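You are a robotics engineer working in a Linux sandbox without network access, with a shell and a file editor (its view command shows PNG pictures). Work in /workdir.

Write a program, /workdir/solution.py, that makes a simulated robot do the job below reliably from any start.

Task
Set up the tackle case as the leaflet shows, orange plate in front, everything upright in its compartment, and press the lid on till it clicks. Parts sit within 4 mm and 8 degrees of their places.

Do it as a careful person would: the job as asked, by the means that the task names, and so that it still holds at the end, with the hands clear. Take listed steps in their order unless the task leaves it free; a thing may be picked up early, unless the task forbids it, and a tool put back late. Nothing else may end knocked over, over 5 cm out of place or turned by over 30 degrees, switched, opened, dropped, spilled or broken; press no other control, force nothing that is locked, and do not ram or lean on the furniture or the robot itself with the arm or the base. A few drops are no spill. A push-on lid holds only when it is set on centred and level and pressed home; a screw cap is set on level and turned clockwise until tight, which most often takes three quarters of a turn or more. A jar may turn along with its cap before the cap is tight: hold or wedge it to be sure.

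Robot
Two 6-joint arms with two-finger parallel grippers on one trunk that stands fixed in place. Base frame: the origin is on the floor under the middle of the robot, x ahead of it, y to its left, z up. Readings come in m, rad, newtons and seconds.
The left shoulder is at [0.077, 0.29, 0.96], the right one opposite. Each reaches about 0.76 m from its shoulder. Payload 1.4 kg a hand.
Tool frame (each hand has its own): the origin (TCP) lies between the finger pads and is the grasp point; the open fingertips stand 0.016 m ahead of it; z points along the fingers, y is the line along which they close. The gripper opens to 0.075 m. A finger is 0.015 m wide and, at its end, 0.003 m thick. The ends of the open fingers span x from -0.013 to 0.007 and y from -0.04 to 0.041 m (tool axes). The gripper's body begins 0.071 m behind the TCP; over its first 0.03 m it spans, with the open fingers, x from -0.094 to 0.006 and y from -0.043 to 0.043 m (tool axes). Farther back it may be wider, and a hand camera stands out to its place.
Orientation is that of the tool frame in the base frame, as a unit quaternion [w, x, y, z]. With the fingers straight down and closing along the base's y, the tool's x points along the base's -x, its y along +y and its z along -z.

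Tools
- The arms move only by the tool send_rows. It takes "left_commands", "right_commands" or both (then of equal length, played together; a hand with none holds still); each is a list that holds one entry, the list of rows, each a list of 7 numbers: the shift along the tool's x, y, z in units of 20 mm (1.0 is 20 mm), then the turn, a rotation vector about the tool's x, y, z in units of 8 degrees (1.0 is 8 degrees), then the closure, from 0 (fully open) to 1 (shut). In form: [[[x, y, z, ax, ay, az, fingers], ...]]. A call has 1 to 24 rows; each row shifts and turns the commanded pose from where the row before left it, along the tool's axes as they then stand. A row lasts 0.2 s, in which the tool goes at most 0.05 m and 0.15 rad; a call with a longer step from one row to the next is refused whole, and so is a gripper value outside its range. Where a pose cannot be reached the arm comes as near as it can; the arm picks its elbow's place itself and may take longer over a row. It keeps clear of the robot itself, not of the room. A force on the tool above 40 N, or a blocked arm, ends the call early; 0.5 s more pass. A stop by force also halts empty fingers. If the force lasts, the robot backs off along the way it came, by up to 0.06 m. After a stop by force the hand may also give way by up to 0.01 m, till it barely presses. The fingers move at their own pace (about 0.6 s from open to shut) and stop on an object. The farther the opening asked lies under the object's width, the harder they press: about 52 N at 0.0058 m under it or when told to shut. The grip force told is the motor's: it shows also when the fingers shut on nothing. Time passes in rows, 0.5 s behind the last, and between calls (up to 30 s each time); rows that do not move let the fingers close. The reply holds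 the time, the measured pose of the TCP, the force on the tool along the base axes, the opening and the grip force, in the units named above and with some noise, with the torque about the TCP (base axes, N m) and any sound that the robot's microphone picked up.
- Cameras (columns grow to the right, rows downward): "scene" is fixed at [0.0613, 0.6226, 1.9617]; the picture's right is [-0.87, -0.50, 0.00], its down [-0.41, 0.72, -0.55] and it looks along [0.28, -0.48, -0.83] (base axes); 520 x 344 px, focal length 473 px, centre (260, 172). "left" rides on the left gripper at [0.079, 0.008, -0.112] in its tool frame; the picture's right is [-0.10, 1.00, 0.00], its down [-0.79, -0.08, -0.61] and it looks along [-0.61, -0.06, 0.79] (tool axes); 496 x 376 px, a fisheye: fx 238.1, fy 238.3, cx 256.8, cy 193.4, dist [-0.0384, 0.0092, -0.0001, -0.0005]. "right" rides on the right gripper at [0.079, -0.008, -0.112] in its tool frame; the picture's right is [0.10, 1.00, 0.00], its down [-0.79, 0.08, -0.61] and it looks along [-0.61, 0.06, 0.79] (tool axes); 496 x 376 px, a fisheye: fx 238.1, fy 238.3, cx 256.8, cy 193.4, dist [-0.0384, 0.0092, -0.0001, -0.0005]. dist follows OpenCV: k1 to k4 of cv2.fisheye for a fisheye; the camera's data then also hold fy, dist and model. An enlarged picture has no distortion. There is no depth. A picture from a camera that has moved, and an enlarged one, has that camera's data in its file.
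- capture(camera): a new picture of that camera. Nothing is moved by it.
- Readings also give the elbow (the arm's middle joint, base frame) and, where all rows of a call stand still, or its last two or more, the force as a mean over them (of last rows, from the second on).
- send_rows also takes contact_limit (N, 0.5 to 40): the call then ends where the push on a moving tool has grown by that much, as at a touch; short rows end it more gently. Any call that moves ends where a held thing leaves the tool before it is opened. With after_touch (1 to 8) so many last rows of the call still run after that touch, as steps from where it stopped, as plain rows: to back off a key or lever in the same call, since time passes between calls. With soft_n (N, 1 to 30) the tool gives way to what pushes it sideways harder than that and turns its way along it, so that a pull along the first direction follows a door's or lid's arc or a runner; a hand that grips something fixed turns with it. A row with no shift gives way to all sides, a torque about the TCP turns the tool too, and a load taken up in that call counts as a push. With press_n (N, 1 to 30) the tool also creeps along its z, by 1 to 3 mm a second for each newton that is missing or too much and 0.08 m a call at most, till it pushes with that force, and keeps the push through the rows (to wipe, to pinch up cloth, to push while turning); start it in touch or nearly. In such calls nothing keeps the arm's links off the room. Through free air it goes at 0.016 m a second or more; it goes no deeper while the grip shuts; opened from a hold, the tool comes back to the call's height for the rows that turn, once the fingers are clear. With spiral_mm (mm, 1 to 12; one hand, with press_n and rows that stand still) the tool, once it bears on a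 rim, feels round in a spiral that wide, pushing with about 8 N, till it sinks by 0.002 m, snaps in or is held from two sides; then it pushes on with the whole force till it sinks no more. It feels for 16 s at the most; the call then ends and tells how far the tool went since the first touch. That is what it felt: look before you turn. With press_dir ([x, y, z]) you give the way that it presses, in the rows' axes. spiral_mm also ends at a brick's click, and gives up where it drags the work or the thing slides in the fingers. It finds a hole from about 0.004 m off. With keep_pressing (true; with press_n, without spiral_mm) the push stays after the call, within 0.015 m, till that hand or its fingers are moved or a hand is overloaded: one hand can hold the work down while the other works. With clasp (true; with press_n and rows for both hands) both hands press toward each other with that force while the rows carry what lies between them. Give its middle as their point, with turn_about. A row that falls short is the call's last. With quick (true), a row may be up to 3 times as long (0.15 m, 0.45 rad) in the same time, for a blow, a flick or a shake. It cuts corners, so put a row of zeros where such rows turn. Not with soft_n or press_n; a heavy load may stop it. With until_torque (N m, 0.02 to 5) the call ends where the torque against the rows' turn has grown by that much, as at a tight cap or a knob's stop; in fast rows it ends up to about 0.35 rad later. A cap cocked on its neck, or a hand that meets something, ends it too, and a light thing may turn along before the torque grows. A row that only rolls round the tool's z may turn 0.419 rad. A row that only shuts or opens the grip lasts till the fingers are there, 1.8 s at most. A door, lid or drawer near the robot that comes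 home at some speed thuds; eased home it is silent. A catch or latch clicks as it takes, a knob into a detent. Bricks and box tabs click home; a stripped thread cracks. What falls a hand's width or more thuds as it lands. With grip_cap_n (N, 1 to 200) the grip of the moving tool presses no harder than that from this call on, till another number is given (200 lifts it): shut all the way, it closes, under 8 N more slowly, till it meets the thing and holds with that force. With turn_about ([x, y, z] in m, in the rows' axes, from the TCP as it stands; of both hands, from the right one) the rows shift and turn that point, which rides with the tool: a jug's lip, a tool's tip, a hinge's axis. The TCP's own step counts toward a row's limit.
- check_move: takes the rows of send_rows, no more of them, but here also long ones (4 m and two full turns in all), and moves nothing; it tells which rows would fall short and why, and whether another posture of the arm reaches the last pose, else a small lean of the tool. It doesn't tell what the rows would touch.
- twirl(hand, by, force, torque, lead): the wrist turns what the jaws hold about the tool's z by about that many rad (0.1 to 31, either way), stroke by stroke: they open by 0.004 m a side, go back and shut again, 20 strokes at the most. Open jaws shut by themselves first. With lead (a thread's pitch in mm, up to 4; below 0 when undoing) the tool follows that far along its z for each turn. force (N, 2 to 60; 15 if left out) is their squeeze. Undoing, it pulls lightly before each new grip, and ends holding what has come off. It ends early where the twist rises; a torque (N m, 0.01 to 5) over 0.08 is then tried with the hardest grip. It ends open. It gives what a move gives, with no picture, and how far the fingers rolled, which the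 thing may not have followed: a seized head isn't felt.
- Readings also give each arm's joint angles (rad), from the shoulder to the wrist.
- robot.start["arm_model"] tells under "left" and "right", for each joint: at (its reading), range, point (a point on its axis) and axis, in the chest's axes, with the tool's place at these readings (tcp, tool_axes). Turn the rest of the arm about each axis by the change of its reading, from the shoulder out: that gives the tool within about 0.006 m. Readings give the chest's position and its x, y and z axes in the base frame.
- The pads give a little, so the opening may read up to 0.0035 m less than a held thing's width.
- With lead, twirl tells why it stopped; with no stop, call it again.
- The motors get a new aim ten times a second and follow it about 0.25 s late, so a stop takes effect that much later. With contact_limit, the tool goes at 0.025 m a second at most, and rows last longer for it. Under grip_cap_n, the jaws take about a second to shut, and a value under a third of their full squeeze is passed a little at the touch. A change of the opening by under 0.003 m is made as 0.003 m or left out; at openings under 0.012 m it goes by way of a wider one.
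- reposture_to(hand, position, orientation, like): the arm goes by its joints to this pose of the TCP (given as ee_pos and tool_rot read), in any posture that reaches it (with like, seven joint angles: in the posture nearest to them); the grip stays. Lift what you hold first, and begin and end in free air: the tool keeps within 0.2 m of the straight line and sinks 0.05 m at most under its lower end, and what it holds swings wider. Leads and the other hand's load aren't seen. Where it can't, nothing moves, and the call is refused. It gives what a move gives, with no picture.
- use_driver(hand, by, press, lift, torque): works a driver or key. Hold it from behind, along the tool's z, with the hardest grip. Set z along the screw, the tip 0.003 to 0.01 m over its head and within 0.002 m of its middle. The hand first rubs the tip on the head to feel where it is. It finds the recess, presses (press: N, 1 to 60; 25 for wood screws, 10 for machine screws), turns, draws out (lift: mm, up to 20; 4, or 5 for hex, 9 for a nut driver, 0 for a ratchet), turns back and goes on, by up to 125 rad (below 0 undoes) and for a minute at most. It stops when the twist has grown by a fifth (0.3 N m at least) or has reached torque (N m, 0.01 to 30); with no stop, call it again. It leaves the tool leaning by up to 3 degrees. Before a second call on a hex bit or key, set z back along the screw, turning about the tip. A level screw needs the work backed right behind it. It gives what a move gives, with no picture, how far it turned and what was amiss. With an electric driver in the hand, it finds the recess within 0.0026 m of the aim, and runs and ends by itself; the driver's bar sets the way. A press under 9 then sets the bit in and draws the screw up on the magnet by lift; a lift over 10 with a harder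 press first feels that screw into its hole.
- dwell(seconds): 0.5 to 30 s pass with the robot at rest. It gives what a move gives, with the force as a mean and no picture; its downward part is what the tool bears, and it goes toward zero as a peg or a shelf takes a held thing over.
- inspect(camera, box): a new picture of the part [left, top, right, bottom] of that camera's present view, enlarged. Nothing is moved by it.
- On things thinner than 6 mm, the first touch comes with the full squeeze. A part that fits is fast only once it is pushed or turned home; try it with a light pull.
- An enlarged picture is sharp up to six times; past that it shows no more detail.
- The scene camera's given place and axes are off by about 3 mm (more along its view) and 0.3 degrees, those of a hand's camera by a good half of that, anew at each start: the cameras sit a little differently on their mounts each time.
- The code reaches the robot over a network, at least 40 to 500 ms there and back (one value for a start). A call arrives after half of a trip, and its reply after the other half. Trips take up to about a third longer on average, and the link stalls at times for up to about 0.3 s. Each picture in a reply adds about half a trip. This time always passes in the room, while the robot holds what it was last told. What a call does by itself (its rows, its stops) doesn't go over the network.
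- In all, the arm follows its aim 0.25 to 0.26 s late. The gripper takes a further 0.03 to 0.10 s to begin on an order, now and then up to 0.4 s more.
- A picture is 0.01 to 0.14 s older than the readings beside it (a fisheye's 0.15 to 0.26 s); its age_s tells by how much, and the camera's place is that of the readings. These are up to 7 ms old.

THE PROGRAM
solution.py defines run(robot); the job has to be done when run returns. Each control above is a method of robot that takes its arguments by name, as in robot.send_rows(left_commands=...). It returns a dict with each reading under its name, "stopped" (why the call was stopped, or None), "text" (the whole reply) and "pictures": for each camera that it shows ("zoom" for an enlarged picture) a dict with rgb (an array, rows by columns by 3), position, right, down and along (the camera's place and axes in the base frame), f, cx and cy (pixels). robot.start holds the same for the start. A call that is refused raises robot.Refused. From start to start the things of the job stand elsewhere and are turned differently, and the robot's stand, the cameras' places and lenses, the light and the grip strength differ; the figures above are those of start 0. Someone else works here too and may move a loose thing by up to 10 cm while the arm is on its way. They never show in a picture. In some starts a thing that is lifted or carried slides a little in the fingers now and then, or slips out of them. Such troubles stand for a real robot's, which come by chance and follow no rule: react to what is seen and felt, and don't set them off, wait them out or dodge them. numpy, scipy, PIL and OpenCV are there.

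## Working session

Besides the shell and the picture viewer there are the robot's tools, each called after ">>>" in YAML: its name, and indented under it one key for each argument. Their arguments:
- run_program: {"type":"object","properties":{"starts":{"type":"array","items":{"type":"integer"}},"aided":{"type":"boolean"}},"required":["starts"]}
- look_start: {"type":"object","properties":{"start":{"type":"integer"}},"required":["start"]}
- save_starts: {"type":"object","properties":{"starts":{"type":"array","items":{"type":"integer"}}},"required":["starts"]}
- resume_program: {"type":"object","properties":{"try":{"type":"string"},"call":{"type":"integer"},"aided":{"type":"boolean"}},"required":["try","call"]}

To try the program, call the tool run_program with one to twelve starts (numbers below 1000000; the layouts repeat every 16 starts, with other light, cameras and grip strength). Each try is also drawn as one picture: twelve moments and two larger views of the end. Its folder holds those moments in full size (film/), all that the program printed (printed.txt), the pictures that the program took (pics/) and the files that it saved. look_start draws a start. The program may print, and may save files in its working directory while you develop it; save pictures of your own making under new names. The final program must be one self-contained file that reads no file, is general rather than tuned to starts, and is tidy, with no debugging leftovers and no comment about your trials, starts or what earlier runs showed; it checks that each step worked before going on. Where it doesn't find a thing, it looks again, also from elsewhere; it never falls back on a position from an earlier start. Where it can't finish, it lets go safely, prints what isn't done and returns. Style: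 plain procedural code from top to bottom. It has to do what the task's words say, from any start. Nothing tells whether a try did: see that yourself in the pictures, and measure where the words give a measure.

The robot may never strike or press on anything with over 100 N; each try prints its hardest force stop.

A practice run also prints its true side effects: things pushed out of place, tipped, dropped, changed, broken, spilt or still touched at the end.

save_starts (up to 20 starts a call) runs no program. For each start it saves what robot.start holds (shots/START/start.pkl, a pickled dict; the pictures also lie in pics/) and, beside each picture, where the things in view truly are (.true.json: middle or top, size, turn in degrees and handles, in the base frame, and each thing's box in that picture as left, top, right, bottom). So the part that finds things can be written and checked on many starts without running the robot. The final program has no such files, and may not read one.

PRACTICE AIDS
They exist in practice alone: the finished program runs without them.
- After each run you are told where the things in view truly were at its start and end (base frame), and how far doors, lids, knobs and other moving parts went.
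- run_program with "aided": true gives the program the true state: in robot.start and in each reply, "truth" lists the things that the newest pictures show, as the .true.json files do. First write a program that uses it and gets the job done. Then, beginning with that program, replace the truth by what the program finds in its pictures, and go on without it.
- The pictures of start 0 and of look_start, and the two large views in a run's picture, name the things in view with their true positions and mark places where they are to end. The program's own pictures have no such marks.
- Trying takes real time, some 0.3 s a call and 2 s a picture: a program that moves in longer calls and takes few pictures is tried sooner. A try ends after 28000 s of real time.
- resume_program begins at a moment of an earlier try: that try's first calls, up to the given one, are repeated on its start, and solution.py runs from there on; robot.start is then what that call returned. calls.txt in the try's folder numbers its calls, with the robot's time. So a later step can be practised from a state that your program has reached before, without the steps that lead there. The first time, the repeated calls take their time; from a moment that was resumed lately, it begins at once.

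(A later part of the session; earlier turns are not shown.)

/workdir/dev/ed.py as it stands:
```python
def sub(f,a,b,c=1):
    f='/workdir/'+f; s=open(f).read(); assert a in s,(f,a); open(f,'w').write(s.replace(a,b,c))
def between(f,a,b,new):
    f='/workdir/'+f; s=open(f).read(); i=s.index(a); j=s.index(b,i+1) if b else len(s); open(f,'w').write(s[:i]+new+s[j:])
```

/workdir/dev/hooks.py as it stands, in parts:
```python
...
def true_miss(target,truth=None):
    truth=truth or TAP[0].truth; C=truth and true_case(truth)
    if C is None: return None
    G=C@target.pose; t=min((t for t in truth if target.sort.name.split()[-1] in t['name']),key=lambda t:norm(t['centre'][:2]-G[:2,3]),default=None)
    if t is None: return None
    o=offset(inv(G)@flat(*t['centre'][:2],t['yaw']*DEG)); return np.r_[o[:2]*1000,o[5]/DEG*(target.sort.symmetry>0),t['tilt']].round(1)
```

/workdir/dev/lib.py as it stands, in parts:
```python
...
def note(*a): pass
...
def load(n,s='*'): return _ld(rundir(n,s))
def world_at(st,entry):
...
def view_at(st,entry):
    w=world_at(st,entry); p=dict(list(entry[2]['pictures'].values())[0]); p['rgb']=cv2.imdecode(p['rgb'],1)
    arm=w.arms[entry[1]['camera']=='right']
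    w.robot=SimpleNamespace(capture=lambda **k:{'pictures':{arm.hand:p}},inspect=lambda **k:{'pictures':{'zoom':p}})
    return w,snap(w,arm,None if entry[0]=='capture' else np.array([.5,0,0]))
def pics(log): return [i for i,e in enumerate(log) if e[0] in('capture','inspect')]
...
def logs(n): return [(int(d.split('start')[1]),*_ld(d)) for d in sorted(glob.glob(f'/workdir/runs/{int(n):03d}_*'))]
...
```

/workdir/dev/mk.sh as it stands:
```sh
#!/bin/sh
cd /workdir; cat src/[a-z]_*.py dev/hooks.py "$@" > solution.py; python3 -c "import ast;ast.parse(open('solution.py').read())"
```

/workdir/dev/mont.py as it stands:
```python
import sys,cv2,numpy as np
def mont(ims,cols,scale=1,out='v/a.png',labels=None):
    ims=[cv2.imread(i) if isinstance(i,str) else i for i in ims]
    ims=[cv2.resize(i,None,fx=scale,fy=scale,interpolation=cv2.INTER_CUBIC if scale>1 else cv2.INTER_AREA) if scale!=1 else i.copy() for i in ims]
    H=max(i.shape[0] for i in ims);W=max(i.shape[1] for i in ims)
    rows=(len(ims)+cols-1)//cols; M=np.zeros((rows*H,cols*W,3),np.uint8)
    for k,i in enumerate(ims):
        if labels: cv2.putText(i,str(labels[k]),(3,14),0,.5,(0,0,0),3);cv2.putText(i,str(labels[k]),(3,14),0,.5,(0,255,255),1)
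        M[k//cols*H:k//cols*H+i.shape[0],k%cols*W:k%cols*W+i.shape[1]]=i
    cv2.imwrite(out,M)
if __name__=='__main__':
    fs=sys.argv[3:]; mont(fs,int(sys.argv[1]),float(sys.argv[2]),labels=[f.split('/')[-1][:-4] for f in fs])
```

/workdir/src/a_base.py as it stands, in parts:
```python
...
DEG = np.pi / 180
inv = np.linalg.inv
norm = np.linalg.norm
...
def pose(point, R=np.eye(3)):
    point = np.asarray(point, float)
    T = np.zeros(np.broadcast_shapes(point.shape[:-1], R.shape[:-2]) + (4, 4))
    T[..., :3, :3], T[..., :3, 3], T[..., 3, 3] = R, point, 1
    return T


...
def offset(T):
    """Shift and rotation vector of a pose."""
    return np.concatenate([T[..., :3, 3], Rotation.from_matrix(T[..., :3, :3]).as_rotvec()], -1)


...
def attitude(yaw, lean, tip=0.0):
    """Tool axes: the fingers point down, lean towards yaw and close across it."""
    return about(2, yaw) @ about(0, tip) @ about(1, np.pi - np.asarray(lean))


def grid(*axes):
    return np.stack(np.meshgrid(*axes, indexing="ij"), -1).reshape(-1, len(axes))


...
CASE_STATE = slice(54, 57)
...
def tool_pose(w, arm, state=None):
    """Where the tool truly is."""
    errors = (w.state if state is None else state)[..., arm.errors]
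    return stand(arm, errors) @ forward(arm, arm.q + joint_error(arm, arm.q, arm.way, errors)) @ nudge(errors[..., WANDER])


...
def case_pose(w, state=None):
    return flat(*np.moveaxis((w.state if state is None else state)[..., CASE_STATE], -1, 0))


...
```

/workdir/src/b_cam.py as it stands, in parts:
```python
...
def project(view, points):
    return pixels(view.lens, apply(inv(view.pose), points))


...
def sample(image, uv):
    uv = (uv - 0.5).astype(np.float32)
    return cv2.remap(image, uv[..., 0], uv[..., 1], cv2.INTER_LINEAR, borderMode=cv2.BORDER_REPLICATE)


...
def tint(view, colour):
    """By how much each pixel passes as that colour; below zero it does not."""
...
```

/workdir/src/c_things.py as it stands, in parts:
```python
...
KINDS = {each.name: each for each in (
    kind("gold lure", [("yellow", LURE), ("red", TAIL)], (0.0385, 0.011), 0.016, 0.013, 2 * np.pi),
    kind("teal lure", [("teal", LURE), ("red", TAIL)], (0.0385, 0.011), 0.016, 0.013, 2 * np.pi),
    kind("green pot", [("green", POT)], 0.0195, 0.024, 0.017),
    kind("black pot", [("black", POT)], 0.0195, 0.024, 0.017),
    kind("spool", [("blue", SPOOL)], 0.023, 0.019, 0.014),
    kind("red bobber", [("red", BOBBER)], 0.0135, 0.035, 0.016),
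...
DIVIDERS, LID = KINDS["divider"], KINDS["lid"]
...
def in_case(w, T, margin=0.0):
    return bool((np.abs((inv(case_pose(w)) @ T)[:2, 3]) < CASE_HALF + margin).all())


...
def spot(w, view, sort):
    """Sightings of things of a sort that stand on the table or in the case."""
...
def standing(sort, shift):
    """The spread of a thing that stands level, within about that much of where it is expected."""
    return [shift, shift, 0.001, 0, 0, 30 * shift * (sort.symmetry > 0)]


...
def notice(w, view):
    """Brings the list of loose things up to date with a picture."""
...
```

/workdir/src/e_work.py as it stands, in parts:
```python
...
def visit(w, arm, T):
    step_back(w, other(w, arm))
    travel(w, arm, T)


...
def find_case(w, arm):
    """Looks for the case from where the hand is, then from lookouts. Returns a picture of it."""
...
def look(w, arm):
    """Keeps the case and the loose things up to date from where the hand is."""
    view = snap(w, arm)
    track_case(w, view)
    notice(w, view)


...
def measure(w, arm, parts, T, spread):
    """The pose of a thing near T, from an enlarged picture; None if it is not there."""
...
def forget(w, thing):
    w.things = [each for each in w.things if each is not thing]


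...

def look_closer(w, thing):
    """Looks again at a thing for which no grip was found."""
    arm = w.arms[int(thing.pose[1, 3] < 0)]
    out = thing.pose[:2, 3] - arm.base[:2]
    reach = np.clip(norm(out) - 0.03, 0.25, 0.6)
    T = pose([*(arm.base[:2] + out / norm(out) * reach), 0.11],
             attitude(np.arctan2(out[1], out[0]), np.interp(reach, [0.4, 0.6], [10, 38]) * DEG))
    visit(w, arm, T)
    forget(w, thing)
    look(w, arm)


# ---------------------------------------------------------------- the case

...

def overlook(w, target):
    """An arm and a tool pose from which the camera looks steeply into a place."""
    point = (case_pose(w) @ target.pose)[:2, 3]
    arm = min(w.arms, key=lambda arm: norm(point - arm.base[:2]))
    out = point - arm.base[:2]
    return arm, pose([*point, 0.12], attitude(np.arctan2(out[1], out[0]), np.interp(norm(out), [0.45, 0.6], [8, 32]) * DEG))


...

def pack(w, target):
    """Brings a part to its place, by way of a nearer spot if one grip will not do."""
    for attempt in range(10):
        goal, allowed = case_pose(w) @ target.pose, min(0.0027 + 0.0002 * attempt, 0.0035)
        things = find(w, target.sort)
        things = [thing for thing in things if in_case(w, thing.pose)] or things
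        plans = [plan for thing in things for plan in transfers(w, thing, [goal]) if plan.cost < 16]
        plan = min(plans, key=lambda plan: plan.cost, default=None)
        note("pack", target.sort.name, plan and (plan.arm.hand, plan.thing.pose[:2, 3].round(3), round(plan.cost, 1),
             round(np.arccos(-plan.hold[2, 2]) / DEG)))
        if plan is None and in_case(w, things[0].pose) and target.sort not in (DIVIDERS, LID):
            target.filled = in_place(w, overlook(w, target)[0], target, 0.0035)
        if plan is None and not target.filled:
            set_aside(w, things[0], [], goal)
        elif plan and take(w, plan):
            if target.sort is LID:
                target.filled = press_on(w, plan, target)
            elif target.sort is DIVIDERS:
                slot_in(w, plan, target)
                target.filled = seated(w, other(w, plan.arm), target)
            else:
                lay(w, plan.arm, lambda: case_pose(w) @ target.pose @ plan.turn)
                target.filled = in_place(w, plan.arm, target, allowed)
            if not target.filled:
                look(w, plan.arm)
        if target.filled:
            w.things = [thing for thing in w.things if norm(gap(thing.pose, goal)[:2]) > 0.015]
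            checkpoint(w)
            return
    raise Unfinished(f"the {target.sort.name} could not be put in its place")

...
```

```bash
cd /workdir; cat > dev/q6.py <<'EOF'
from lib import *
for n in sys.argv[1:]:
  for s,st,log in logs(n):
    for i in range(2,len(log)-4):
        e=log[i]
        if e[0]!='send_rows' or 'grip_cap_n' in e[1]: continue
        hand='right' if 'right_commands' in e[1] else 'left'; rows=np.array(e[1][hand+'_commands'][0]); h=int(hand=='right')
        if len(rows)==2 and log[i-1][3]['arms'][h]['closure']==1 and rows[0,6]<1 and log[i][3]['arms'][h]['width']>.03:
            w=world_at(st,log[i]); T=tool_pose(w,w.arms[h]); y=T[:3,1]; f=np.cross(y,[0,0,1]); ins=in_case(w,T)
            def part(k):
                t=min((t for t in log[k][2]['truth'] if 'case' not in t['name'] and 'div' not in t['name']),key=lambda t:norm(t['centre'][:2]-T[:2,3])); c=[t for t in log[k][2]['truth'] if 'case' in t['name']]
                return t,np.array(t['centre'])*1000,np.array(c[0]['centre'] if c else [0,0,0])*1000
            t,p0,c0=part(i-1); _,p1,c1=part(i); _,p2,c2=part(i+3); d=(np.array(e[2][hand+'_ee_pos'])-log[i-1][2][hand+'_ee_pos'])*1000
            print(n,s,i+1,t['name'][-5:],'in ' if ins else 'out','lean %2d'%(np.arccos(-T[2,2])/DEG),'w %.1f>%.1f'%(w.arms[h].width*1000,e[2][hand+'_gripper_width']*1000),'drop',round(p0[2]-p1[2]),'hand %4.1f part %4.1f case %4.1f | rise part %4.1f case %4.1f'%(d@y,(p1-p0)@y,(c1-c0)@y,(p2-p1)@y,(c2-c1)@y))
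EOF
python3 dev/q6.py 31 32
```

```text
31 0 74 spool out lean 14 w 44.2>64.3 drop 1 hand  0.1 part  0.0 case  0.0 | rise part  0.0 case  0.0
31 5 88 t pot out lean 15 w 37.8>57.0 drop 1 hand -0.4 part -0.0 case  0.0 | rise part  0.0 case  0.0
31 5 114 spool out lean 15 w 44.1>64.0 drop 2 hand -0.2 part -0.0 case  0.0 | rise part  0.0 case  0.0
31 5 520 t pot in  lean 19 w 37.8>46.9 drop 1 hand -0.5 part  0.1 case  0.0 | rise part  0.0 case  0.0
31 5 550 spool in  lean 20 w 44.1>50.0 drop 2 hand -0.5 part -0.0 case  0.0 | rise part  0.0 case  0.0
31 5 580 spool in  lean 29 w 45.1>50.0 drop 4 hand -0.6 part  0.0 case  0.0 | rise part  1.0 case  0.0
31 5 607 t pot out lean 14 w 38.1>57.0 drop 0 hand -0.3 part -0.0 case  0.0 | rise part  0.0 case  0.0
31 5 659 t pot in  lean 34 w 37.8>44.8 drop 2 hand  0.8 part -0.0 case -1.0 | rise part  0.0 case  0.0
31 6 74 t pot out lean 15 w 38.0>56.8 drop 1 hand  0.9 part -0.0 case  0.0 | rise part  0.0 case  0.0
31 8 73 spool out lean 14 w 45.0>63.9 drop 1 hand -0.1 part  0.0 case  0.0 | rise part  0.0 case  0.0
31 8 99 t pot out lean 14 w 38.1>57.0 drop 1 hand  1.2 part -0.3 case  0.0 | rise part  0.0 case  0.0
31 9 89 spool out lean 20 w 44.2>64.2 drop 3 hand -0.4 part -0.0 case  0.0 | rise part  0.0 case  0.0
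31 9 173 spool out lean 14 w 44.1>64.1 drop 2 hand -0.8 part  0.0 case  0.0 | rise part  0.0 case  0.0
32 0 74 spool out lean 15 w 44.5>63.7 drop 1 hand  0.4 part -0.0 case  0.0 | rise part  0.0 case  0.0
32 0 412 t pot in  lean 24 w 37.8>44.8 drop 3 hand -0.4 part -0.0 case  1.0 | rise part  0.0 case  0.0
32 0 440 spool in  lean 19 w 44.5>49.6 drop 1 hand -1.3 part  0.0 case  1.0 | rise part -1.0 case  0.0
32 0 470 spool out lean 15 w 45.1>64.3 drop 1 hand -0.1 part -1.0 case  0.0 | rise part  0.0 case  0.0
32 0 500 spool in  lean 34 w 45.1>50.2 drop 3 hand  2.0 part  2.0 case -2.0 | rise part  0.0 case  0.0
32 0 533 spool in  lean 19 w 45.1>49.9 drop 1 hand  1.0 part  0.0 case  0.0 | rise part  0.0 case  0.0
32 0 573 t pot in  lean 30 w 37.8>42.2 drop 1 hand  0.9 part -0.0 case  0.0 | rise part  0.0 case  0.0
32 6 74 t pot out lean 14 w 38.0>57.2 drop 0 hand  1.6 part  0.0 case  0.0 | rise part  0.0 case  0.0
32 6 425 t pot in  lean 24 w 37.6>46.8 drop 2 hand -0.4 part  0.0 case  0.0 | rise part  0.0 case  0.0
32 6 460 spool in  lean 19 w 45.2>52.0 drop 1 hand -1.1 part  0.0 case  0.0 | rise part  0.0 case  0.0
32 6 488 spool in  lean 29 w 44.0>50.4 drop 1 hand  2.4 part  0.0 case -1.0 | rise part  1.0 case  0.0
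32 6 521 t pot in  lean 20 w 37.6>46.8 drop 0 hand  0.7 part  0.0 case  0.0 | rise part  0.0 case  0.0
32 8 83 t pot out lean 14 w 37.8>56.7 drop 0 hand -0.3 part  0.0 case  0.0 | rise part  0.0 case  0.0
32 8 109 spool out lean 15 w 44.7>63.9 drop 2 hand -0.4 part  0.0 case  0.0 | rise part  0.0 case  0.0
32 9 89 spool out lean 19 w 44.2>64.2 drop 3 hand -0.4 part -0.1 case  0.0 | rise part  0.0 case  0.0
```

```bash
cd /workdir; cat > /tmp/e.py <<'EOF'
import sys; sys.path.insert(0,'dev')
from ed import *
between('src/e_work.py','def overlook','def pack','''def overlook(w, point, height, aside):
    """Brings the nearer hand to where its camera looks steeply down on a point; returns its arm."""
    arm = min(w.arms, key=lambda arm: norm(point - arm.base[:2]))
    out = point - arm.base[:2]
    reach = np.clip(norm(out), 0.25, 0.6)
    yaw, lean = np.arctan2(out[1], out[0]), np.interp(reach, [0.42, 0.6], [8, 36]) * DEG
    visit(w, arm, pose([*(arm.base[:2] + out / norm(out) * reach), height], attitude(yaw + aside, lean)))
    return arm


def in_place(w, target, allowed):
    """Looks whether a place holds its part; in doubt, a second time from elsewhere."""
    misses = []
    for height, aside, share in ((0.12, 0, 0.8), (0.1, 0.3, 1)):
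        arm = overlook(w, (case_pose(w) @ target.pose)[:2, 3], height, aside)
        view = find_case(w, arm)
        T = measure(w, arm, target.sort.parts, case_pose(w) @ target.pose, standing(target.sort, 0.003))
        if T is not None:
            misses.append(offset(inv(case_pose(w) @ target.pose) @ T))
            note("in place", target.sort.name, misses[-1] * 1000, true_miss(target))
            miss = np.mean(misses, 0) / (share * allowed)
            if norm(miss[:2]) < 1 and abs(miss[2]) < 1.5 and abs(miss[5]) < 32:
                return True
    notice(w, view)
    return False


''')
between('src/e_work.py','def look_closer','# ---------------------------------------------------------------- the case','''def look_closer(w, thing):
    """Looks again at a thing for which no grip was found."""
    arm = overlook(w, thing.pose[:2, 3], 0.11, w.random.uniform(-0.3, 0.3))
    forget(w, thing)
    look(w, arm)


''')
sub('src/e_work.py','in_place(w, overlook(w, target)[0], target, 0.0035)','in_place(w, target, 0.0035)')
sub('src/e_work.py','in_place(w, plan.arm, target, allowed)','in_place(w, target, allowed)')
sub('src/c_things.py','POT)], 0.0195, 0.024, 0.017','POT)], 0.0195, 0.024, 0.019',2)
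sub('src/c_things.py','0.023, 0.019, 0.014','0.023, 0.019, 0.016')
EOF
python3 /tmp/e.py; dev/mk.sh
```

```text
(no output)
```

>>> run_program:
  starts: [1,8,9,10,12,13]
  aided: true

```text
start 1: the program ran to its end; ended at 1251 s after 696 calls; force stops 0; side effects: none; picture: runs/033_start1/film.png
truly, at the start (base frame, m): tackle case middle [0.56, 0.048, 0.761], turned -99.0 degrees; divider middle [0.351, -0.227, 0.766], turned -81.0 degrees; divider middle [0.357, -0.262, 0.766], turned -81.0 degrees; divider middle [0.362, -0.298, 0.766], turned -81.0 degrees; divider middle [0.368, -0.333, 0.766], turned -81.0 degrees; divider middle [0.374, -0.369, 0.766], turned -81.0 degrees; divider middle [0.38, -0.404, 0.766], turned -81.0 degrees; gold jigging lure middle [0.557, 0.316, 0.748], turned -128.0 degrees; teal jigging lure middle [0.362, 0.104, 0.748], turned 16.0 degrees; green bait pot middle [0.365, -0.073, 0.752], turned 54.0 degrees; blue line spool middle [0.581, 0.428, 0.749], turned -115.0 degrees; blue line spool middle [0.343, 0.032, 0.749], turned -170.0 degrees; black bait pot middle [0.656, 0.272, 0.752], turned -35.0 degrees; red bobber middle [0.387, 0.167, 0.757], turned -113.0 degrees; yellow bobber middle [0.337, 0.284, 0.757], turned -26.0 degrees; pink depth weight middle [0.413, 0.027, 0.755], turned 9.0 degrees
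truly, at the end (base frame, m): tackle case middle [0.498, 0.03, 0.761], turned -90.0 degrees; divider middle [0.439, 0.029, 0.762], turned -90.0 degrees; divider middle [0.438, 0.098, 0.762], turned -90.0 degrees; divider middle [0.439, -0.039, 0.762], turned -90.0 degrees; divider middle [0.5, -0.039, 0.762], turned -90.0 degrees; divider middle [0.5, 0.098, 0.762], turned -90.0 degrees; divider middle [0.561, 0.03, 0.762], turned -90.0 degrees; gold jigging lure middle [0.559, 0.098, 0.752], turned -90.0 degrees; teal jigging lure middle [0.411, 0.313, 0.748], turned 0.0 degrees; green bait pot middle [0.365, -0.073, 0.752], turned 54.0 degrees; blue line spool middle [0.581, 0.428, 0.749], turned -115.0 degrees; blue line spool middle [0.343, 0.032, 0.749], turned -170.0 degrees; black bait pot middle [0.656, 0.272, 0.752], turned -35.0 degrees; red bobber middle [0.416, 0.252, 0.757], turned -97.0 degrees; yellow bobber middle [0.337, 0.284, 0.757], turned -26.0 degrees; pink depth weight middle [0.416, -0.167, 0.755], turned -35.0 degrees
Not done: the teal lure could not be put in its place

start 8: the program ran to its end; ended at 862 s after 472 calls; force stops 0; side effects: none; picture: runs/033_start8/film.png
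truly, at the start (base frame, m): tackle case middle [0.574, 0.047, 0.761], turned -86.0 degrees; divider middle [0.423, -0.224, 0.766], turned -90.0 degrees; divider middle [0.423, -0.26, 0.766], turned -90.0 degrees; divider middle [0.422, -0.296, 0.766], turned -90.0 degrees; divider middle [0.422, -0.332, 0.766], turned -90.0 degrees; divider middle [0.422, -0.368, 0.766], turned -90.0 degrees; divider middle [0.422, -0.404, 0.766], turned -90.0 degrees; gold jigging lure middle [0.726, 0.476, 0.748], turned 139.0 degrees; teal jigging lure middle [0.387, 0.245, 0.748], turned 72.0 degrees; green bait pot middle [0.42, 0.076, 0.752], turned 112.0 degrees; blue line spool middle [0.699, 0.288, 0.749], turned 148.0 degrees; blue line spool middle [0.422, -0.069, 0.749], turned 157.0 degrees; black bait pot middle [0.503, 0.402, 0.752], turned -4.0 degrees; red bobber middle [0.445, -0.162, 0.757], turned -60.0 degrees; yellow bobber middle [0.427, 0.367, 0.757], turned -153.0 degrees; pink depth weight middle [0.716, 0.153, 0.755], turned 18.0 degrees
truly, at the end (base frame, m): tackle case middle [0.45, 0.024, 0.761], turned -88.0 degrees; divider middle [0.513, 0.026, 0.762], turned -89.0 degrees; divider middle [0.453, -0.044, 0.762], turned -88.0 degrees; divider middle [0.449, 0.093, 0.762], turned -88.0 degrees; divider middle [0.389, 0.091, 0.762], turned -88.0 degrees; divider middle [0.392, -0.046, 0.762], turned -89.0 degrees; divider middle [0.391, 0.023, 0.762], turned -88.0 degrees; gold jigging lure middle [0.474, 0.489, 0.748], turned 122.0 degrees; teal jigging lure middle [0.387, 0.245, 0.748], turned 72.0 degrees; green bait pot middle [0.394, 0.463, 0.752], turned 157.0 degrees; blue line spool middle [0.699, 0.288, 0.749], turned 148.0 degrees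; blue line spool middle [0.4, -0.499, 0.749], turned 97.0 degrees; black bait pot middle [0.503, 0.402, 0.752], turned -4.0 degrees; red bobber middle [0.445, -0.162, 0.757], turned -60.0 degrees; yellow bobber middle [0.427, 0.367, 0.757], turned -153.0 degrees; pink depth weight middle [0.716, 0.153, 0.755], turned 18.0 degrees
Not done: the gold lure could not be put in its place

start 9: the program ran to its end; ended at 993 s after 568 calls; force stops 0; side effects: tk lure b on the floor; tk spool b on the floor; picture: runs/033_start9/film.png
truly, at the start (base frame, m): tackle case middle [0.563, -0.063, 0.761], turned 98.0 degrees; divider middle [0.428, -0.272, 0.766], turned -94.0 degrees; divider middle [0.425, -0.308, 0.766], turned -94.0 degrees; divider middle [0.422, -0.344, 0.766], turned -94.0 degrees; divider middle [0.42, -0.38, 0.766], turned -94.0 degrees; divider middle [0.417, -0.416, 0.766], turned -94.0 degrees; divider middle [0.414, -0.452, 0.766], turned -94.0 degrees; gold jigging lure middle [0.729, 0.24, 0.748], turned -27.0 degrees; teal jigging lure middle [0.612, 0.133, 0.748], turned 178.0 degrees; green bait pot middle [0.581, 0.321, 0.752], turned 98.0 degrees; blue line spool middle [0.444, 0.367, 0.749], turned 95.0 degrees; blue line spool middle [0.387, -0.121, 0.749], turned 88.0 degrees; black bait pot middle [0.595, 0.201, 0.752], turned 66.0 degrees; red bobber middle [0.384, -0.008, 0.757], turned 1.0 degrees; yellow bobber middle [0.503, 0.212, 0.757], turned 87.0 degrees; pink depth weight middle [0.453, 0.144, 0.755], turned 19.0 degrees
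truly, at the end (base frame, m): tackle case middle [0.442, -0.076, 0.761], turned -89.0 degrees; divider middle [0.383, -0.145, 0.762], turned -89.0 degrees; divider middle [0.383, -0.077, 0.762], turned -89.0 degrees; divider middle [0.505, -0.075, 0.762], turned -89.0 degrees; divider middle [0.445, -0.145, 0.762], turned -89.0 degrees; divider middle [0.443, -0.007, 0.762], turned -89.0 degrees; divider middle [0.382, -0.008, 0.762], turned -89.0 degrees; gold jigging lure middle [0.502, -0.007, 0.752], turned -90.0 degrees; teal jigging lure middle [0.265, 0.087, 0.008], turned -138.0 degrees; green bait pot middle [0.581, 0.321, 0.752], turned 98.0 degrees; blue line spool middle [0.444, 0.367, 0.749], turned 95.0 degrees; black bait pot middle [0.595, 0.201, 0.752], turned 66.0 degrees; red bobber middle [0.374, 0.162, 0.757], turned -9.0 degrees; yellow bobber middle [0.503, 0.212, 0.757], turned 87.0 degrees; pink depth weight middle [0.452, 0.144, 0.755], turned 18.0 degrees; purple depth weight middle [0.407, 0.234, 0.755], turned 124.0 degrees
Not done: no teal lure was found

start 10: the program ran to its end; ended at 1247 s after 615 calls; force stops 0; side effects: none; picture: runs/033_start10/film.png
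truly, at the start (base frame, m): tackle case middle [0.573, -0.01, 0.761], turned -83.0 degrees; divider middle [0.38, -0.18, 0.766], turned -86.0 degrees; divider middle [0.382, -0.216, 0.766], turned -86.0 degrees; divider middle [0.384, -0.252, 0.766], turned -86.0 degrees; divider middle [0.387, -0.288, 0.766], turned -86.0 degrees; divider middle [0.389, -0.324, 0.766], turned -86.0 degrees; divider middle [0.392, -0.36, 0.766], turned -86.0 degrees; gold jigging lure middle [0.454, 0.419, 0.748], turned -89.0 degrees; teal jigging lure middle [0.647, 0.286, 0.748], turned -85.0 degrees; green bait pot middle [0.391, 0.175, 0.752], turned 57.0 degrees; blue line spool middle [0.513, 0.348, 0.749], turned -23.0 degrees; blue line spool middle [0.412, -0.014, 0.749], turned 86.0 degrees; black bait pot middle [0.39, 0.078, 0.752], turned -172.0 degrees; red bobber middle [0.511, 0.189, 0.757], turned 62.0 degrees; yellow bobber middle [0.459, 0.245, 0.757], turned -88.0 degrees; pink depth weight middle [0.595, 0.26, 0.755], turned 11.0 degrees
truly, at the end (base frame, m): tackle case middle [0.441, -0.005, 0.761], turned -91.0 degrees; divider middle [0.38, -0.073, 0.762], turned -91.0 degrees; divider middle [0.503, -0.006, 0.762], turned -91.0 degrees; divider middle [0.381, -0.004, 0.762], turned -91.0 degrees; divider middle [0.444, 0.064, 0.762], turned -91.0 degrees; divider middle [0.441, -0.073, 0.762], turned -91.0 degrees; divider middle [0.383, 0.065, 0.762], turned -91.0 degrees; gold jigging lure middle [0.504, 0.061, 0.752], turned -91.0 degrees; teal jigging lure middle [0.455, 0.429, 0.748], turned 120.0 degrees; green bait pot middle [0.391, 0.175, 0.752], turned 57.0 degrees; blue line spool middle [0.513, 0.348, 0.749], turned -23.0 degrees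; blue line spool middle [0.472, -0.231, 0.749], turned 72.0 degrees; black bait pot middle [0.374, 0.337, 0.752], turned -128.0 degrees; red bobber middle [0.511, 0.189, 0.757], turned 62.0 degrees; yellow bobber middle [0.459, 0.245, 0.757], turned -88.0 degrees; pink depth weight middle [0.595, 0.26, 0.755], turned 11.0 degrees
Not done: the teal lure could not be put in its place

start 12: the program ran to its end; ended at 1219 s after 774 calls; force stops 1, the hardest at 40 N; side effects: none; picture: runs/033_start12/film.png
truly, at the start (base frame, m): tackle case middle [0.538, -0.07, 0.761], turned -88.0 degrees; divider middle [0.349, -0.264, 0.766], turned -94.0 degrees; divider middle [0.346, -0.3, 0.766], turned -94.0 degrees; divider middle [0.344, -0.336, 0.766], turned -94.0 degrees; divider middle [0.342, -0.372, 0.766], turned -94.0 degrees; divider middle [0.339, -0.408, 0.766], turned -94.0 degrees; divider middle [0.337, -0.444, 0.766], turned -94.0 degrees; gold jigging lure middle [0.399, -0.125, 0.748], turned 70.0 degrees; teal jigging lure middle [0.34, -0.016, 0.748], turned -179.0 degrees; green bait pot middle [0.693, -0.106, 0.752], turned 177.0 degrees; blue line spool middle [0.432, 0.363, 0.749], turned 81.0 degrees; blue line spool middle [0.318, -0.08, 0.749], turned -119.0 degrees; black bait pot middle [0.595, 0.151, 0.752], turned 22.0 degrees; red bobber middle [0.392, 0.296, 0.757], turned 88.0 degrees; yellow bobber middle [0.438, 0.29, 0.757], turned 96.0 degrees; pink depth weight middle [0.437, 0.193, 0.755], turned -38.0 degrees
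truly, at the end (base frame, m): tackle case middle [0.491, -0.13, 0.761], turned -90.0 degrees; divider middle [0.493, -0.198, 0.762], turned -90.0 degrees; divider middle [0.431, -0.198, 0.762], turned -90.0 degrees; divider middle [0.432, -0.13, 0.762], turned -90.0 degrees; divider middle [0.431, -0.061, 0.762], turned -90.0 degrees; divider middle [0.492, -0.061, 0.762], turned -90.0 degrees; divider middle [0.553, -0.129, 0.762], turned -90.0 degrees; gold jigging lure middle [0.552, -0.06, 0.752], turned -89.0 degrees; teal jigging lure middle [0.554, -0.199, 0.752], turned -91.0 degrees; green bait pot middle [0.49, -0.028, 0.756], turned 121.0 degrees; blue line spool middle [0.494, -0.161, 0.753], turned 6.0 degrees; blue line spool middle [0.494, -0.097, 0.753], turned -147.0 degrees; black bait pot middle [0.492, -0.233, 0.756], turned -38.0 degrees; red bobber middle [0.431, -0.027, 0.761], turned 88.0 degrees; yellow bobber middle [0.432, -0.096, 0.761], turned 97.0 degrees; pink depth weight middle [0.431, -0.164, 0.759], turned 9.0 degrees

start 13: the program ran to its end; ended at 1738 s after 1027 calls; force stops 0; side effects: none; picture: runs/033_start13/film.png
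truly, at the start (base frame, m): tackle case middle [0.596, -0.195, 0.761], turned 85.0 degrees; divider middle [0.42, -0.348, 0.766], turned -93.0 degrees; divider middle [0.418, -0.384, 0.766], turned -93.0 degrees; divider middle [0.415, -0.42, 0.766], turned -93.0 degrees; divider middle [0.413, -0.456, 0.766], turned -93.0 degrees; divider middle [0.411, -0.492, 0.766], turned -93.0 degrees; divider middle [0.409, -0.528, 0.766], turned -93.0 degrees; gold jigging lure middle [0.438, 0.152, 0.748], turned 131.0 degrees; teal jigging lure middle [0.404, 0.059, 0.748], turned -156.0 degrees; green bait pot middle [0.44, -0.162, 0.752], turned -62.0 degrees; blue line spool middle [0.624, 0.066, 0.749], turned -9.0 degrees; blue line spool middle [0.365, -0.67, 0.749], turned -163.0 degrees; black bait pot middle [0.521, 0.191, 0.752], turned -5.0 degrees; red bobber middle [0.42, -0.031, 0.757], turned 126.0 degrees; yellow bobber middle [0.71, 0.124, 0.757], turned -49.0 degrees; pink depth weight middle [0.59, 0.216, 0.755], turned -12.0 degrees
truly, at the end (base frame, m): tackle case middle [0.443, -0.144, 0.761], turned -89.0 degrees; divider middle [0.383, -0.076, 0.762], turned -89.0 degrees; divider middle [0.445, -0.213, 0.762], turned -90.0 degrees; divider middle [0.443, -0.076, 0.762], turned -89.0 degrees; divider middle [0.384, -0.145, 0.762], turned -90.0 degrees; divider middle [0.506, -0.143, 0.762], turned -90.0 degrees; divider middle [0.384, -0.213, 0.762], turned -89.0 degrees; gold jigging lure middle [0.504, -0.075, 0.752], turned -88.0 degrees; teal jigging lure middle [0.507, -0.212, 0.752], turned -90.0 degrees; green bait pot middle [0.443, -0.041, 0.756], turned 43.0 degrees; blue line spool middle [0.446, -0.176, 0.753], turned -69.0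 degrees; blue line spool middle [0.444, -0.112, 0.753], turned -117.0 degrees; black bait pot middle [0.444, -0.248, 0.756], turned -47.0 degrees; red bobber middle [0.384, -0.041, 0.761], turned 81.0 degrees; yellow bobber middle [0.383, -0.11, 0.761], turned -4.0 degrees; pink depth weight middle [0.385, -0.178, 0.759], turned -101.0 degrees
Not done: the lid does not click home
```

```bash
cd /workdir; for s in 1 8 9 10; do echo == $s; grep -e aside -e 'pack [gt]' -e stand -e TEXT -e STOP -e missing runs/033_start$s/notes.txt | cut -c1-110 | head -14; done; echo == 13;  awk '/pack lid/{f=1} f' runs/033_start13/notes.txt | head -24 | cut -c1-110; grep -h STOP runs/033_start12/notes.txt
```

```text
== 1
71 missing ['purple weight'] 16 6
71 stand [ 0.542  0.046 -0.158] [0.475 0.02 ] 0
71 aside red bobber left [0.369 0.164] [0.398 0.25 ] 1 8.188e-05
96 aside teal lure left [0.343 0.1  ] [0.393 0.37 ] 1 6.708e-05
121 aside pink weight right [0.394 0.024] [ 0.398 -0.17 ] 1 1.828e-05
415 stand [0.481 0.027 0.004] [0.481 0.027] 0.004101
415 pack gold lure ('left', array([0.538, 0.314]), np.float64(6.1), 20)
445 pack teal lure None
445 aside teal lure left [0.396 0.37 ] [0.453 0.34 ] 112 99
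470 pack teal lure None
470 aside teal lure left [0.451 0.34 ] [0.393 0.31 ] 81 99
495 pack teal lure None
495 aside teal lure left [0.392 0.31 ] [0.393 0.31 ] 79 99
520 pack teal lure None
== 8
51 missing [] 18 6
51 stand [0.577 0.044 0.065] [0.445 0.02 ] 0
51 aside spool right [ 0.424 -0.072] [ 0.4 -0.5] 1 1.072e-05
77 aside purple weight left [0.435 0.142] [0.48 0.25] 1 1.2e-05
103 aside green pot left [0.423 0.073] [0.396 0.46 ] 1 6.591e-06
352 stand [0.454 0.023 0.027] [0.454 0.023] 0.0268
352 pack gold lure None
352 aside gold lure left [0.73  0.473] [0.475 0.49 ] 2 -0.9368
382 pack gold lure ('left', array([0.479, 0.483]), np.float64(1.4), 15)
392 pack gold lure ('left', array([0.479, 0.486]), np.float64(1.4), 15)
402 pack gold lure ('left', array([0.479, 0.484]), np.float64(1.4), 15)
412 pack gold lure ('left', array([0.479, 0.485]), np.float64(1.4), 15)
422 pack gold lure ('left', array([0.479, 0.484]), np.float64(1.4), 15)
432 pack gold lure ('left', array([0.478, 0.485]), np.float64(1.4), 15)
== 9
66 missing [] 20 6
66 stand [ 0.6 -0.1  3.3] [ 0.43 -0.06] 0
66 aside spool right [ 0.378 -0.121] [ 0.311 -0.29 ] 1 0.0002567
87 TEXT heard: thud
92 aside red bobber left [ 0.376 -0.008] [0.361 0.16 ] 1 0.0001169
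142 aside red bobber left [0.36  0.159] [0.361 0.31 ] 1 1.027e-05
149 aside black pot left [0.483 0.055] [0.337 0.31 ] 1 0.03376
398 stand [ 0.499 -0.044 -0.085] [ 0.43 -0.08] 0
415 pack gold lure None
419 pack gold lure None
419 aside gold lure left [0.719 0.242] [0.416 0.46 ] 1 0.00528
429 pack gold lure None
429 aside gold lure left [0.719 0.243] [0.416 0.46 ] 1 0.005061
456 pack gold lure ('left', array([0.421, 0.462]), np.float64(2.1), 25)
== 10
45 missing [] 17 6
45 stand [ 0.581 -0.009  0.11 ] [ 0.445 -0.   ] 0
45 aside spool right [ 0.402 -0.013] [ 0.479 -0.23 ] 1 0.0002323
49 aside spool right [ 0.419 -0.013] [ 0.479 -0.23 ] 1 0.0002401
74 aside black pot left [0.398 0.08 ] [0.386 0.34 ] 1 8.882e-05
319 stand [ 0.45  -0.004 -0.02 ] [ 0.45  -0.004] -0.01996
319 pack gold lure ('left', array([0.463, 0.42 ]), np.float64(2.5), 15)
353 pack teal lure None
353 aside teal lure left [0.655 0.287] [0.525 0.43 ] 117 99.02
381 pack teal lure None
381 aside teal lure left [0.534 0.431] [0.435 0.4  ] 76 99
407 pack teal lure None
407 aside teal lure left [0.435 0.399] [0.435 0.43 ] 80 99
433 pack teal lure None
== 13
906 pack lid ('right', array([ 0.621, -0.547]), np.float64(3.5), 45)
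911 measure 0.99 0.67 0.95
914 measure 1 0.66 0.99
917 sunk [-1.7  2.1 -0.3 -7.2 -6.7  4.5]
918 width 0.0149
926 measure 0.83 0.51 0.84
926 grip [-0.8 -1.5 -0.3 -0.  -0.  21. ]
929 track True
934 lid [-1.6  1.7  4.2  3.2  3.2 -0.8]
941 measure 0.57 0.51 0.92
941 grip [-3.7 -1.7  3.6 -0.1 -0.  36.4]
944 track True
949 lid [-11.1   0.7   7.5  -4.7  63.6   6.3]
953 measure 0.76 0.52 0.89
953 grip [  1.9   0.9  -0.9  -0.    0.  -13. ]
956 track True
961 lid [-9.1  0.3  6.4  0.4 55.8  2.7]
965 measure 0.8 0.51 0.89
965 grip [ 0.5 -0.3 -0.2 -0.  -0.   9.1]
968 track True
973 lid [-8.1  1.3  6.5  1.6 42.2  4.9]
977 measure 0.79 0.52 0.88
977 grip [ -0.2   0.3  -0.5   0.   -0.  -12. ]
980 track True
767 STOP stopped in row 1 (right hand): the force on the tool passed its limit at 40 N (the readings are from after the stop); the commanded pose is now the measured one
```

```bash
cd /workdir; sed -n '/^382 pack/,/^402 pack/p' runs/033_start8/notes.txt | cut -c1-100; cat dev/sh2.py; cat > dev/q7.py <<'EOF'
from lib import *
# things known at a picture
st,log=load(sys.argv[1],sys.argv[2]); j=max(p for p in pics(log) if p<int(sys.argv[3])); w=world_at(st,log[j]); print(j,w.state[CASE_STATE])
print([(t.sort.name,*(t.pose[:2,3]*1000).round().astype(int).tolist()) for t in w.things if t.sort is not DIVIDERS])
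EOF
python3 dev/q7.py 33 9 72; python3 dev/q7.py 33 9 150
```

```text
382 pack gold lure ('left', array([0.479, 0.483]), np.float64(1.4), 15)
388 measure 0.95 0.85 0.2
392 pack gold lure ('left', array([0.479, 0.486]), np.float64(1.4), 15)
398 measure 0.94 0.85 0.26
402 pack gold lure ('left', array([0.479, 0.484]), np.float64(1.4), 15)
from lib import *
# sh2.py run scale cols start:idx[r] ...
n,scale,cols=sys.argv[1],float(sys.argv[2]),int(sys.argv[3]); ims=[]; L=[]; C={}
for arg in sys.argv[4:]:
    s,a=arg.split(':')
    if s not in C: C[s]=load(n,s)
    st,log=C[s]; P=pics(log)
    i=max(p for p in P if p<int(a.rstrip('r'))); w,v=view_at(st,log[i]); im=bgr(v)
    if not a.endswith('r'):
        items=[(t.sort,t.pose) for t in w.things]+[(x.held.sort,tool_pose(w,x)@x.held.pose) for x in w.arms if x.held]
        for sort,T in items:
            for _,shape in sort.parts:
                if apply(inv(v.pose),apply(T,shape))[:,2].min()>.02: dots(im,outline(v,apply(T,shape))[1],(0,255,0))
        dots(im,project(v,apply(case_pose(w),rim_points()[0])),(0,0,255))
    ims.append(im); L.append(f'{s}:{i+1}')
mont(ims,cols,scale,labels=L)
70 [ 0.553 -0.063  3.278]
[('teal lure', 605, 134), ('lid', 669, -408), ('black pot', 587, 201), ('red bobber', 376, -8), ('yellow bobber', 495, 212), ('pink weight', 443, 144), ('spool', 435, 367), ('black pot', 544, 66), ('spool', 378, -121), ('black pot', 483, 55), ('gold lure', 720, 241), ('green pot', 573, 321), ('purple weight', 397, 233), ('black pot', 282, 431)]
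148 [ 0.333 -0.014 -0.68 ]
[('teal lure', 605, 134), ('lid', 669, -408), ('black pot', 587, 201), ('yellow bobber', 495, 212), ('pink weight', 443, 145), ('spool', 435, 367), ('black pot', 483, 55), ('gold lure', 720, 241), ('green pot', 573, 321), ('purple weight', 399, 234), ('black pot', 282, 431), ('red bobber', 360, 159), ('yellow bobber', 689, 228)]
```

```bash
cd /workdir; python3 dev/sh2.py 33 0.85 3 8:388r 9:26 9:40 9:48 9:60 9:71; ls runs/033_start9/film | head -3
```

```text
00_0s.png
01_43s.png
02_75s.png
```

View /workdir/v/a.png

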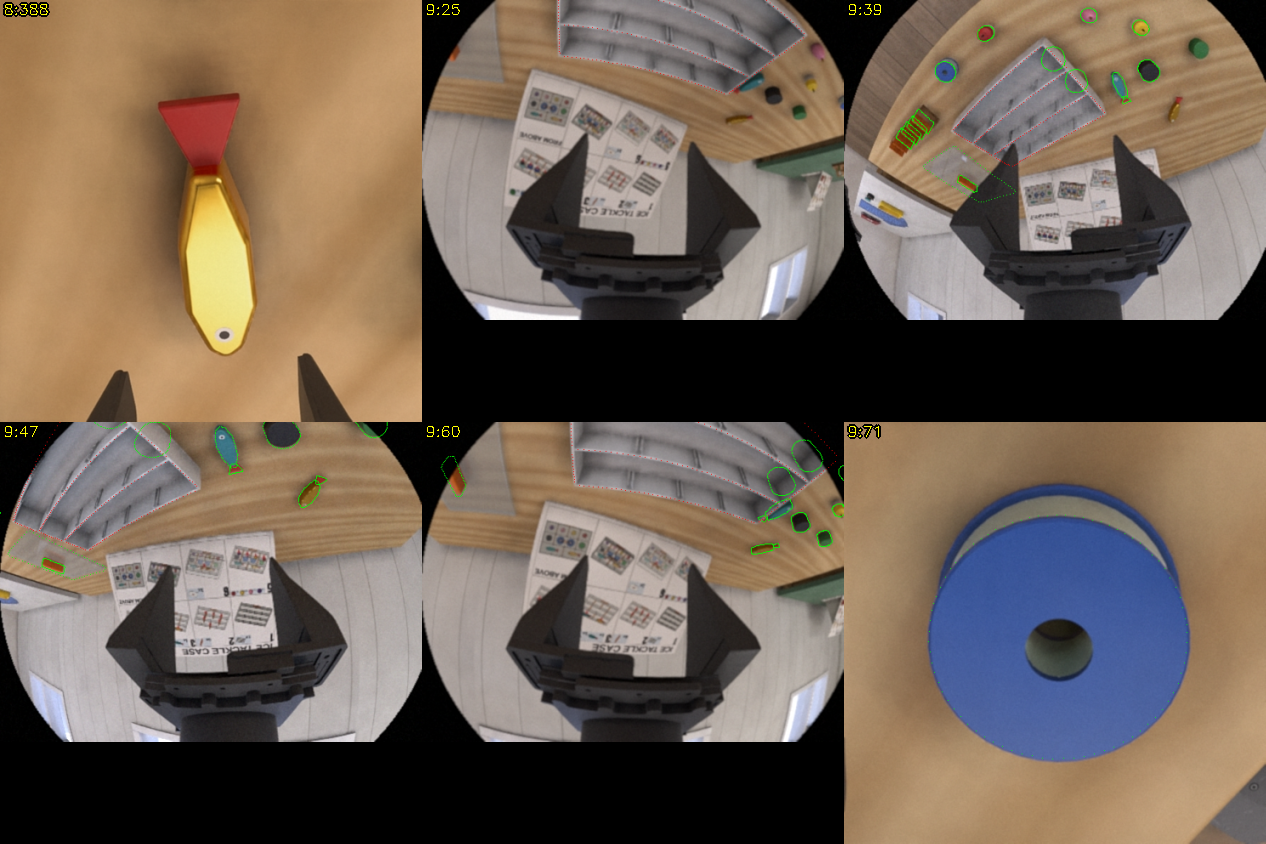

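```bash
cd /workdir; cat > dev/q8.py <<'EOF'
from lib import *
ims=[];L=[]
for n in (31,33):
  for s,st,log in logs(n):
    P=[p for p in pics(log) if log[p][0]=='capture' and 20<p<70]
    xs,ys=np.arange(.1,.9,.01),np.arange(-.9,.9,.01); G=grid(xs,ys,[0]).reshape(len(xs),len(ys),3); yes=np.zeros(G.shape[:2]); al=yes.copy()
    for p in P:
        w,v=view_at(st,log[p]); uv=project(v,G); seen=(sample(v.blind,uv)==0)&(norm(G-v.pose[:3,3],axis=2)<2.6*v.pose[2,3]+.05)
        yes+=seen&(sample(tint(v,'wood'),uv)>0); al+=seen
    im=np.dstack([yes/np.maximum(al,1)*255]*3); im[al==0]=(120,0,0); ims.append(im[::-1,::-1].astype(np.uint8)); L.append(f'{s}')
mont(ims,4,1.7,labels=L)
st,log=load(33,8); w,v=view_at(st,log[387]); print(v.log[300,255],v.log[250,250],v.log[100,100])
st,log=load(33,9)
for p in [p for p in pics(log) if 20<p<66 and log[p][0]=='capture']:
    w,v=view_at(st,log[p]); r=[(s.pose[:2,3].round(2),round(s.merit,2),sample(v.log,project(v,s.pose[None,:3,3]+[0,0,.02])[None])[0,0].round(2)) for s in spot(w,v,KINDS['black pot'])]
    if r: print(p,r)
EOF
python3 dev/q8.py | sed 's/array//g; s/np.float64//g; s/, dtype=float32//g' | cut -c1-200
```

```text
[5.558 5.559 5.088] [5.556 5.467 4.726] [5.272 5.073 4.724]
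22 [(([0.48, 0.06]), (0.49), ([4.11, 4.11, 4.07])), (([0.59, 0.2 ]), (1.0), ([3.84, 3.84, 3.79]))]
24 [(([0.59, 0.2 ]), (1.0), ([3.9 , 3.88, 3.86]))]
26 [(([0.49, 0.06]), (0.54), ([4.36, 4.32, 4.27]))]
30 [(([0.54, 0.07]), (0.62), ([4.3 , 4.3 , 4.26])), (([0.59, 0.2 ]), (1.0), ([3.81, 3.81, 3.77]))]
34 [(([0.48, 0.06]), (0.54), ([4.53, 4.5 , 4.48])), (([0.54, 0.07]), (0.6), ([4.47, 4.46, 4.43])), (([0.58, 0.19]), (0.99), ([3.93, 3.92, 3.95]))]
36 [(([0.58, 0.2 ]), (0.95), ([4.14, 4.09, 4.03]))]
38 [(([0.59, 0.2 ]), (1.0), ([4.01, 3.98, 4.02]))]
40 [(([0.59, 0.2 ]), (1.0), ([3.99, 3.98, 4.04]))]
42 [(([0.59, 0.2 ]), (1.0), ([4.02, 4.04, 4.14]))]
44 [(([0.29, 0.56]), (0.45), ([4.32, 4.1 , 3.74])), (([0.59, 0.2 ]), (1.0), ([4.01, 4.03, 4.08]))]
46 [(([0.58, 0.2 ]), (1.0), ([4.04, 4.02, 4.07]))]
48 [(([0.59, 0.2 ]), (1.0), ([3.85, 3.85, 3.84]))]
52 [(([0.59, 0.2 ]), (1.0), ([3.93, 3.95, 3.99]))]
54 [(([0.59, 0.2 ]), (1.0), ([3.89, 3.87, 3.85]))]
56 [(([0.28, 0.43]), (0.51), ([4.26, 4.07, 3.75])), (([0.58, 0.2 ]), (1.0), ([4.06, 4.07, 4.08]))]
59 [(([0.59, 0.2 ]), (1.0), ([4.02, 4.01, 4.02]))]
```

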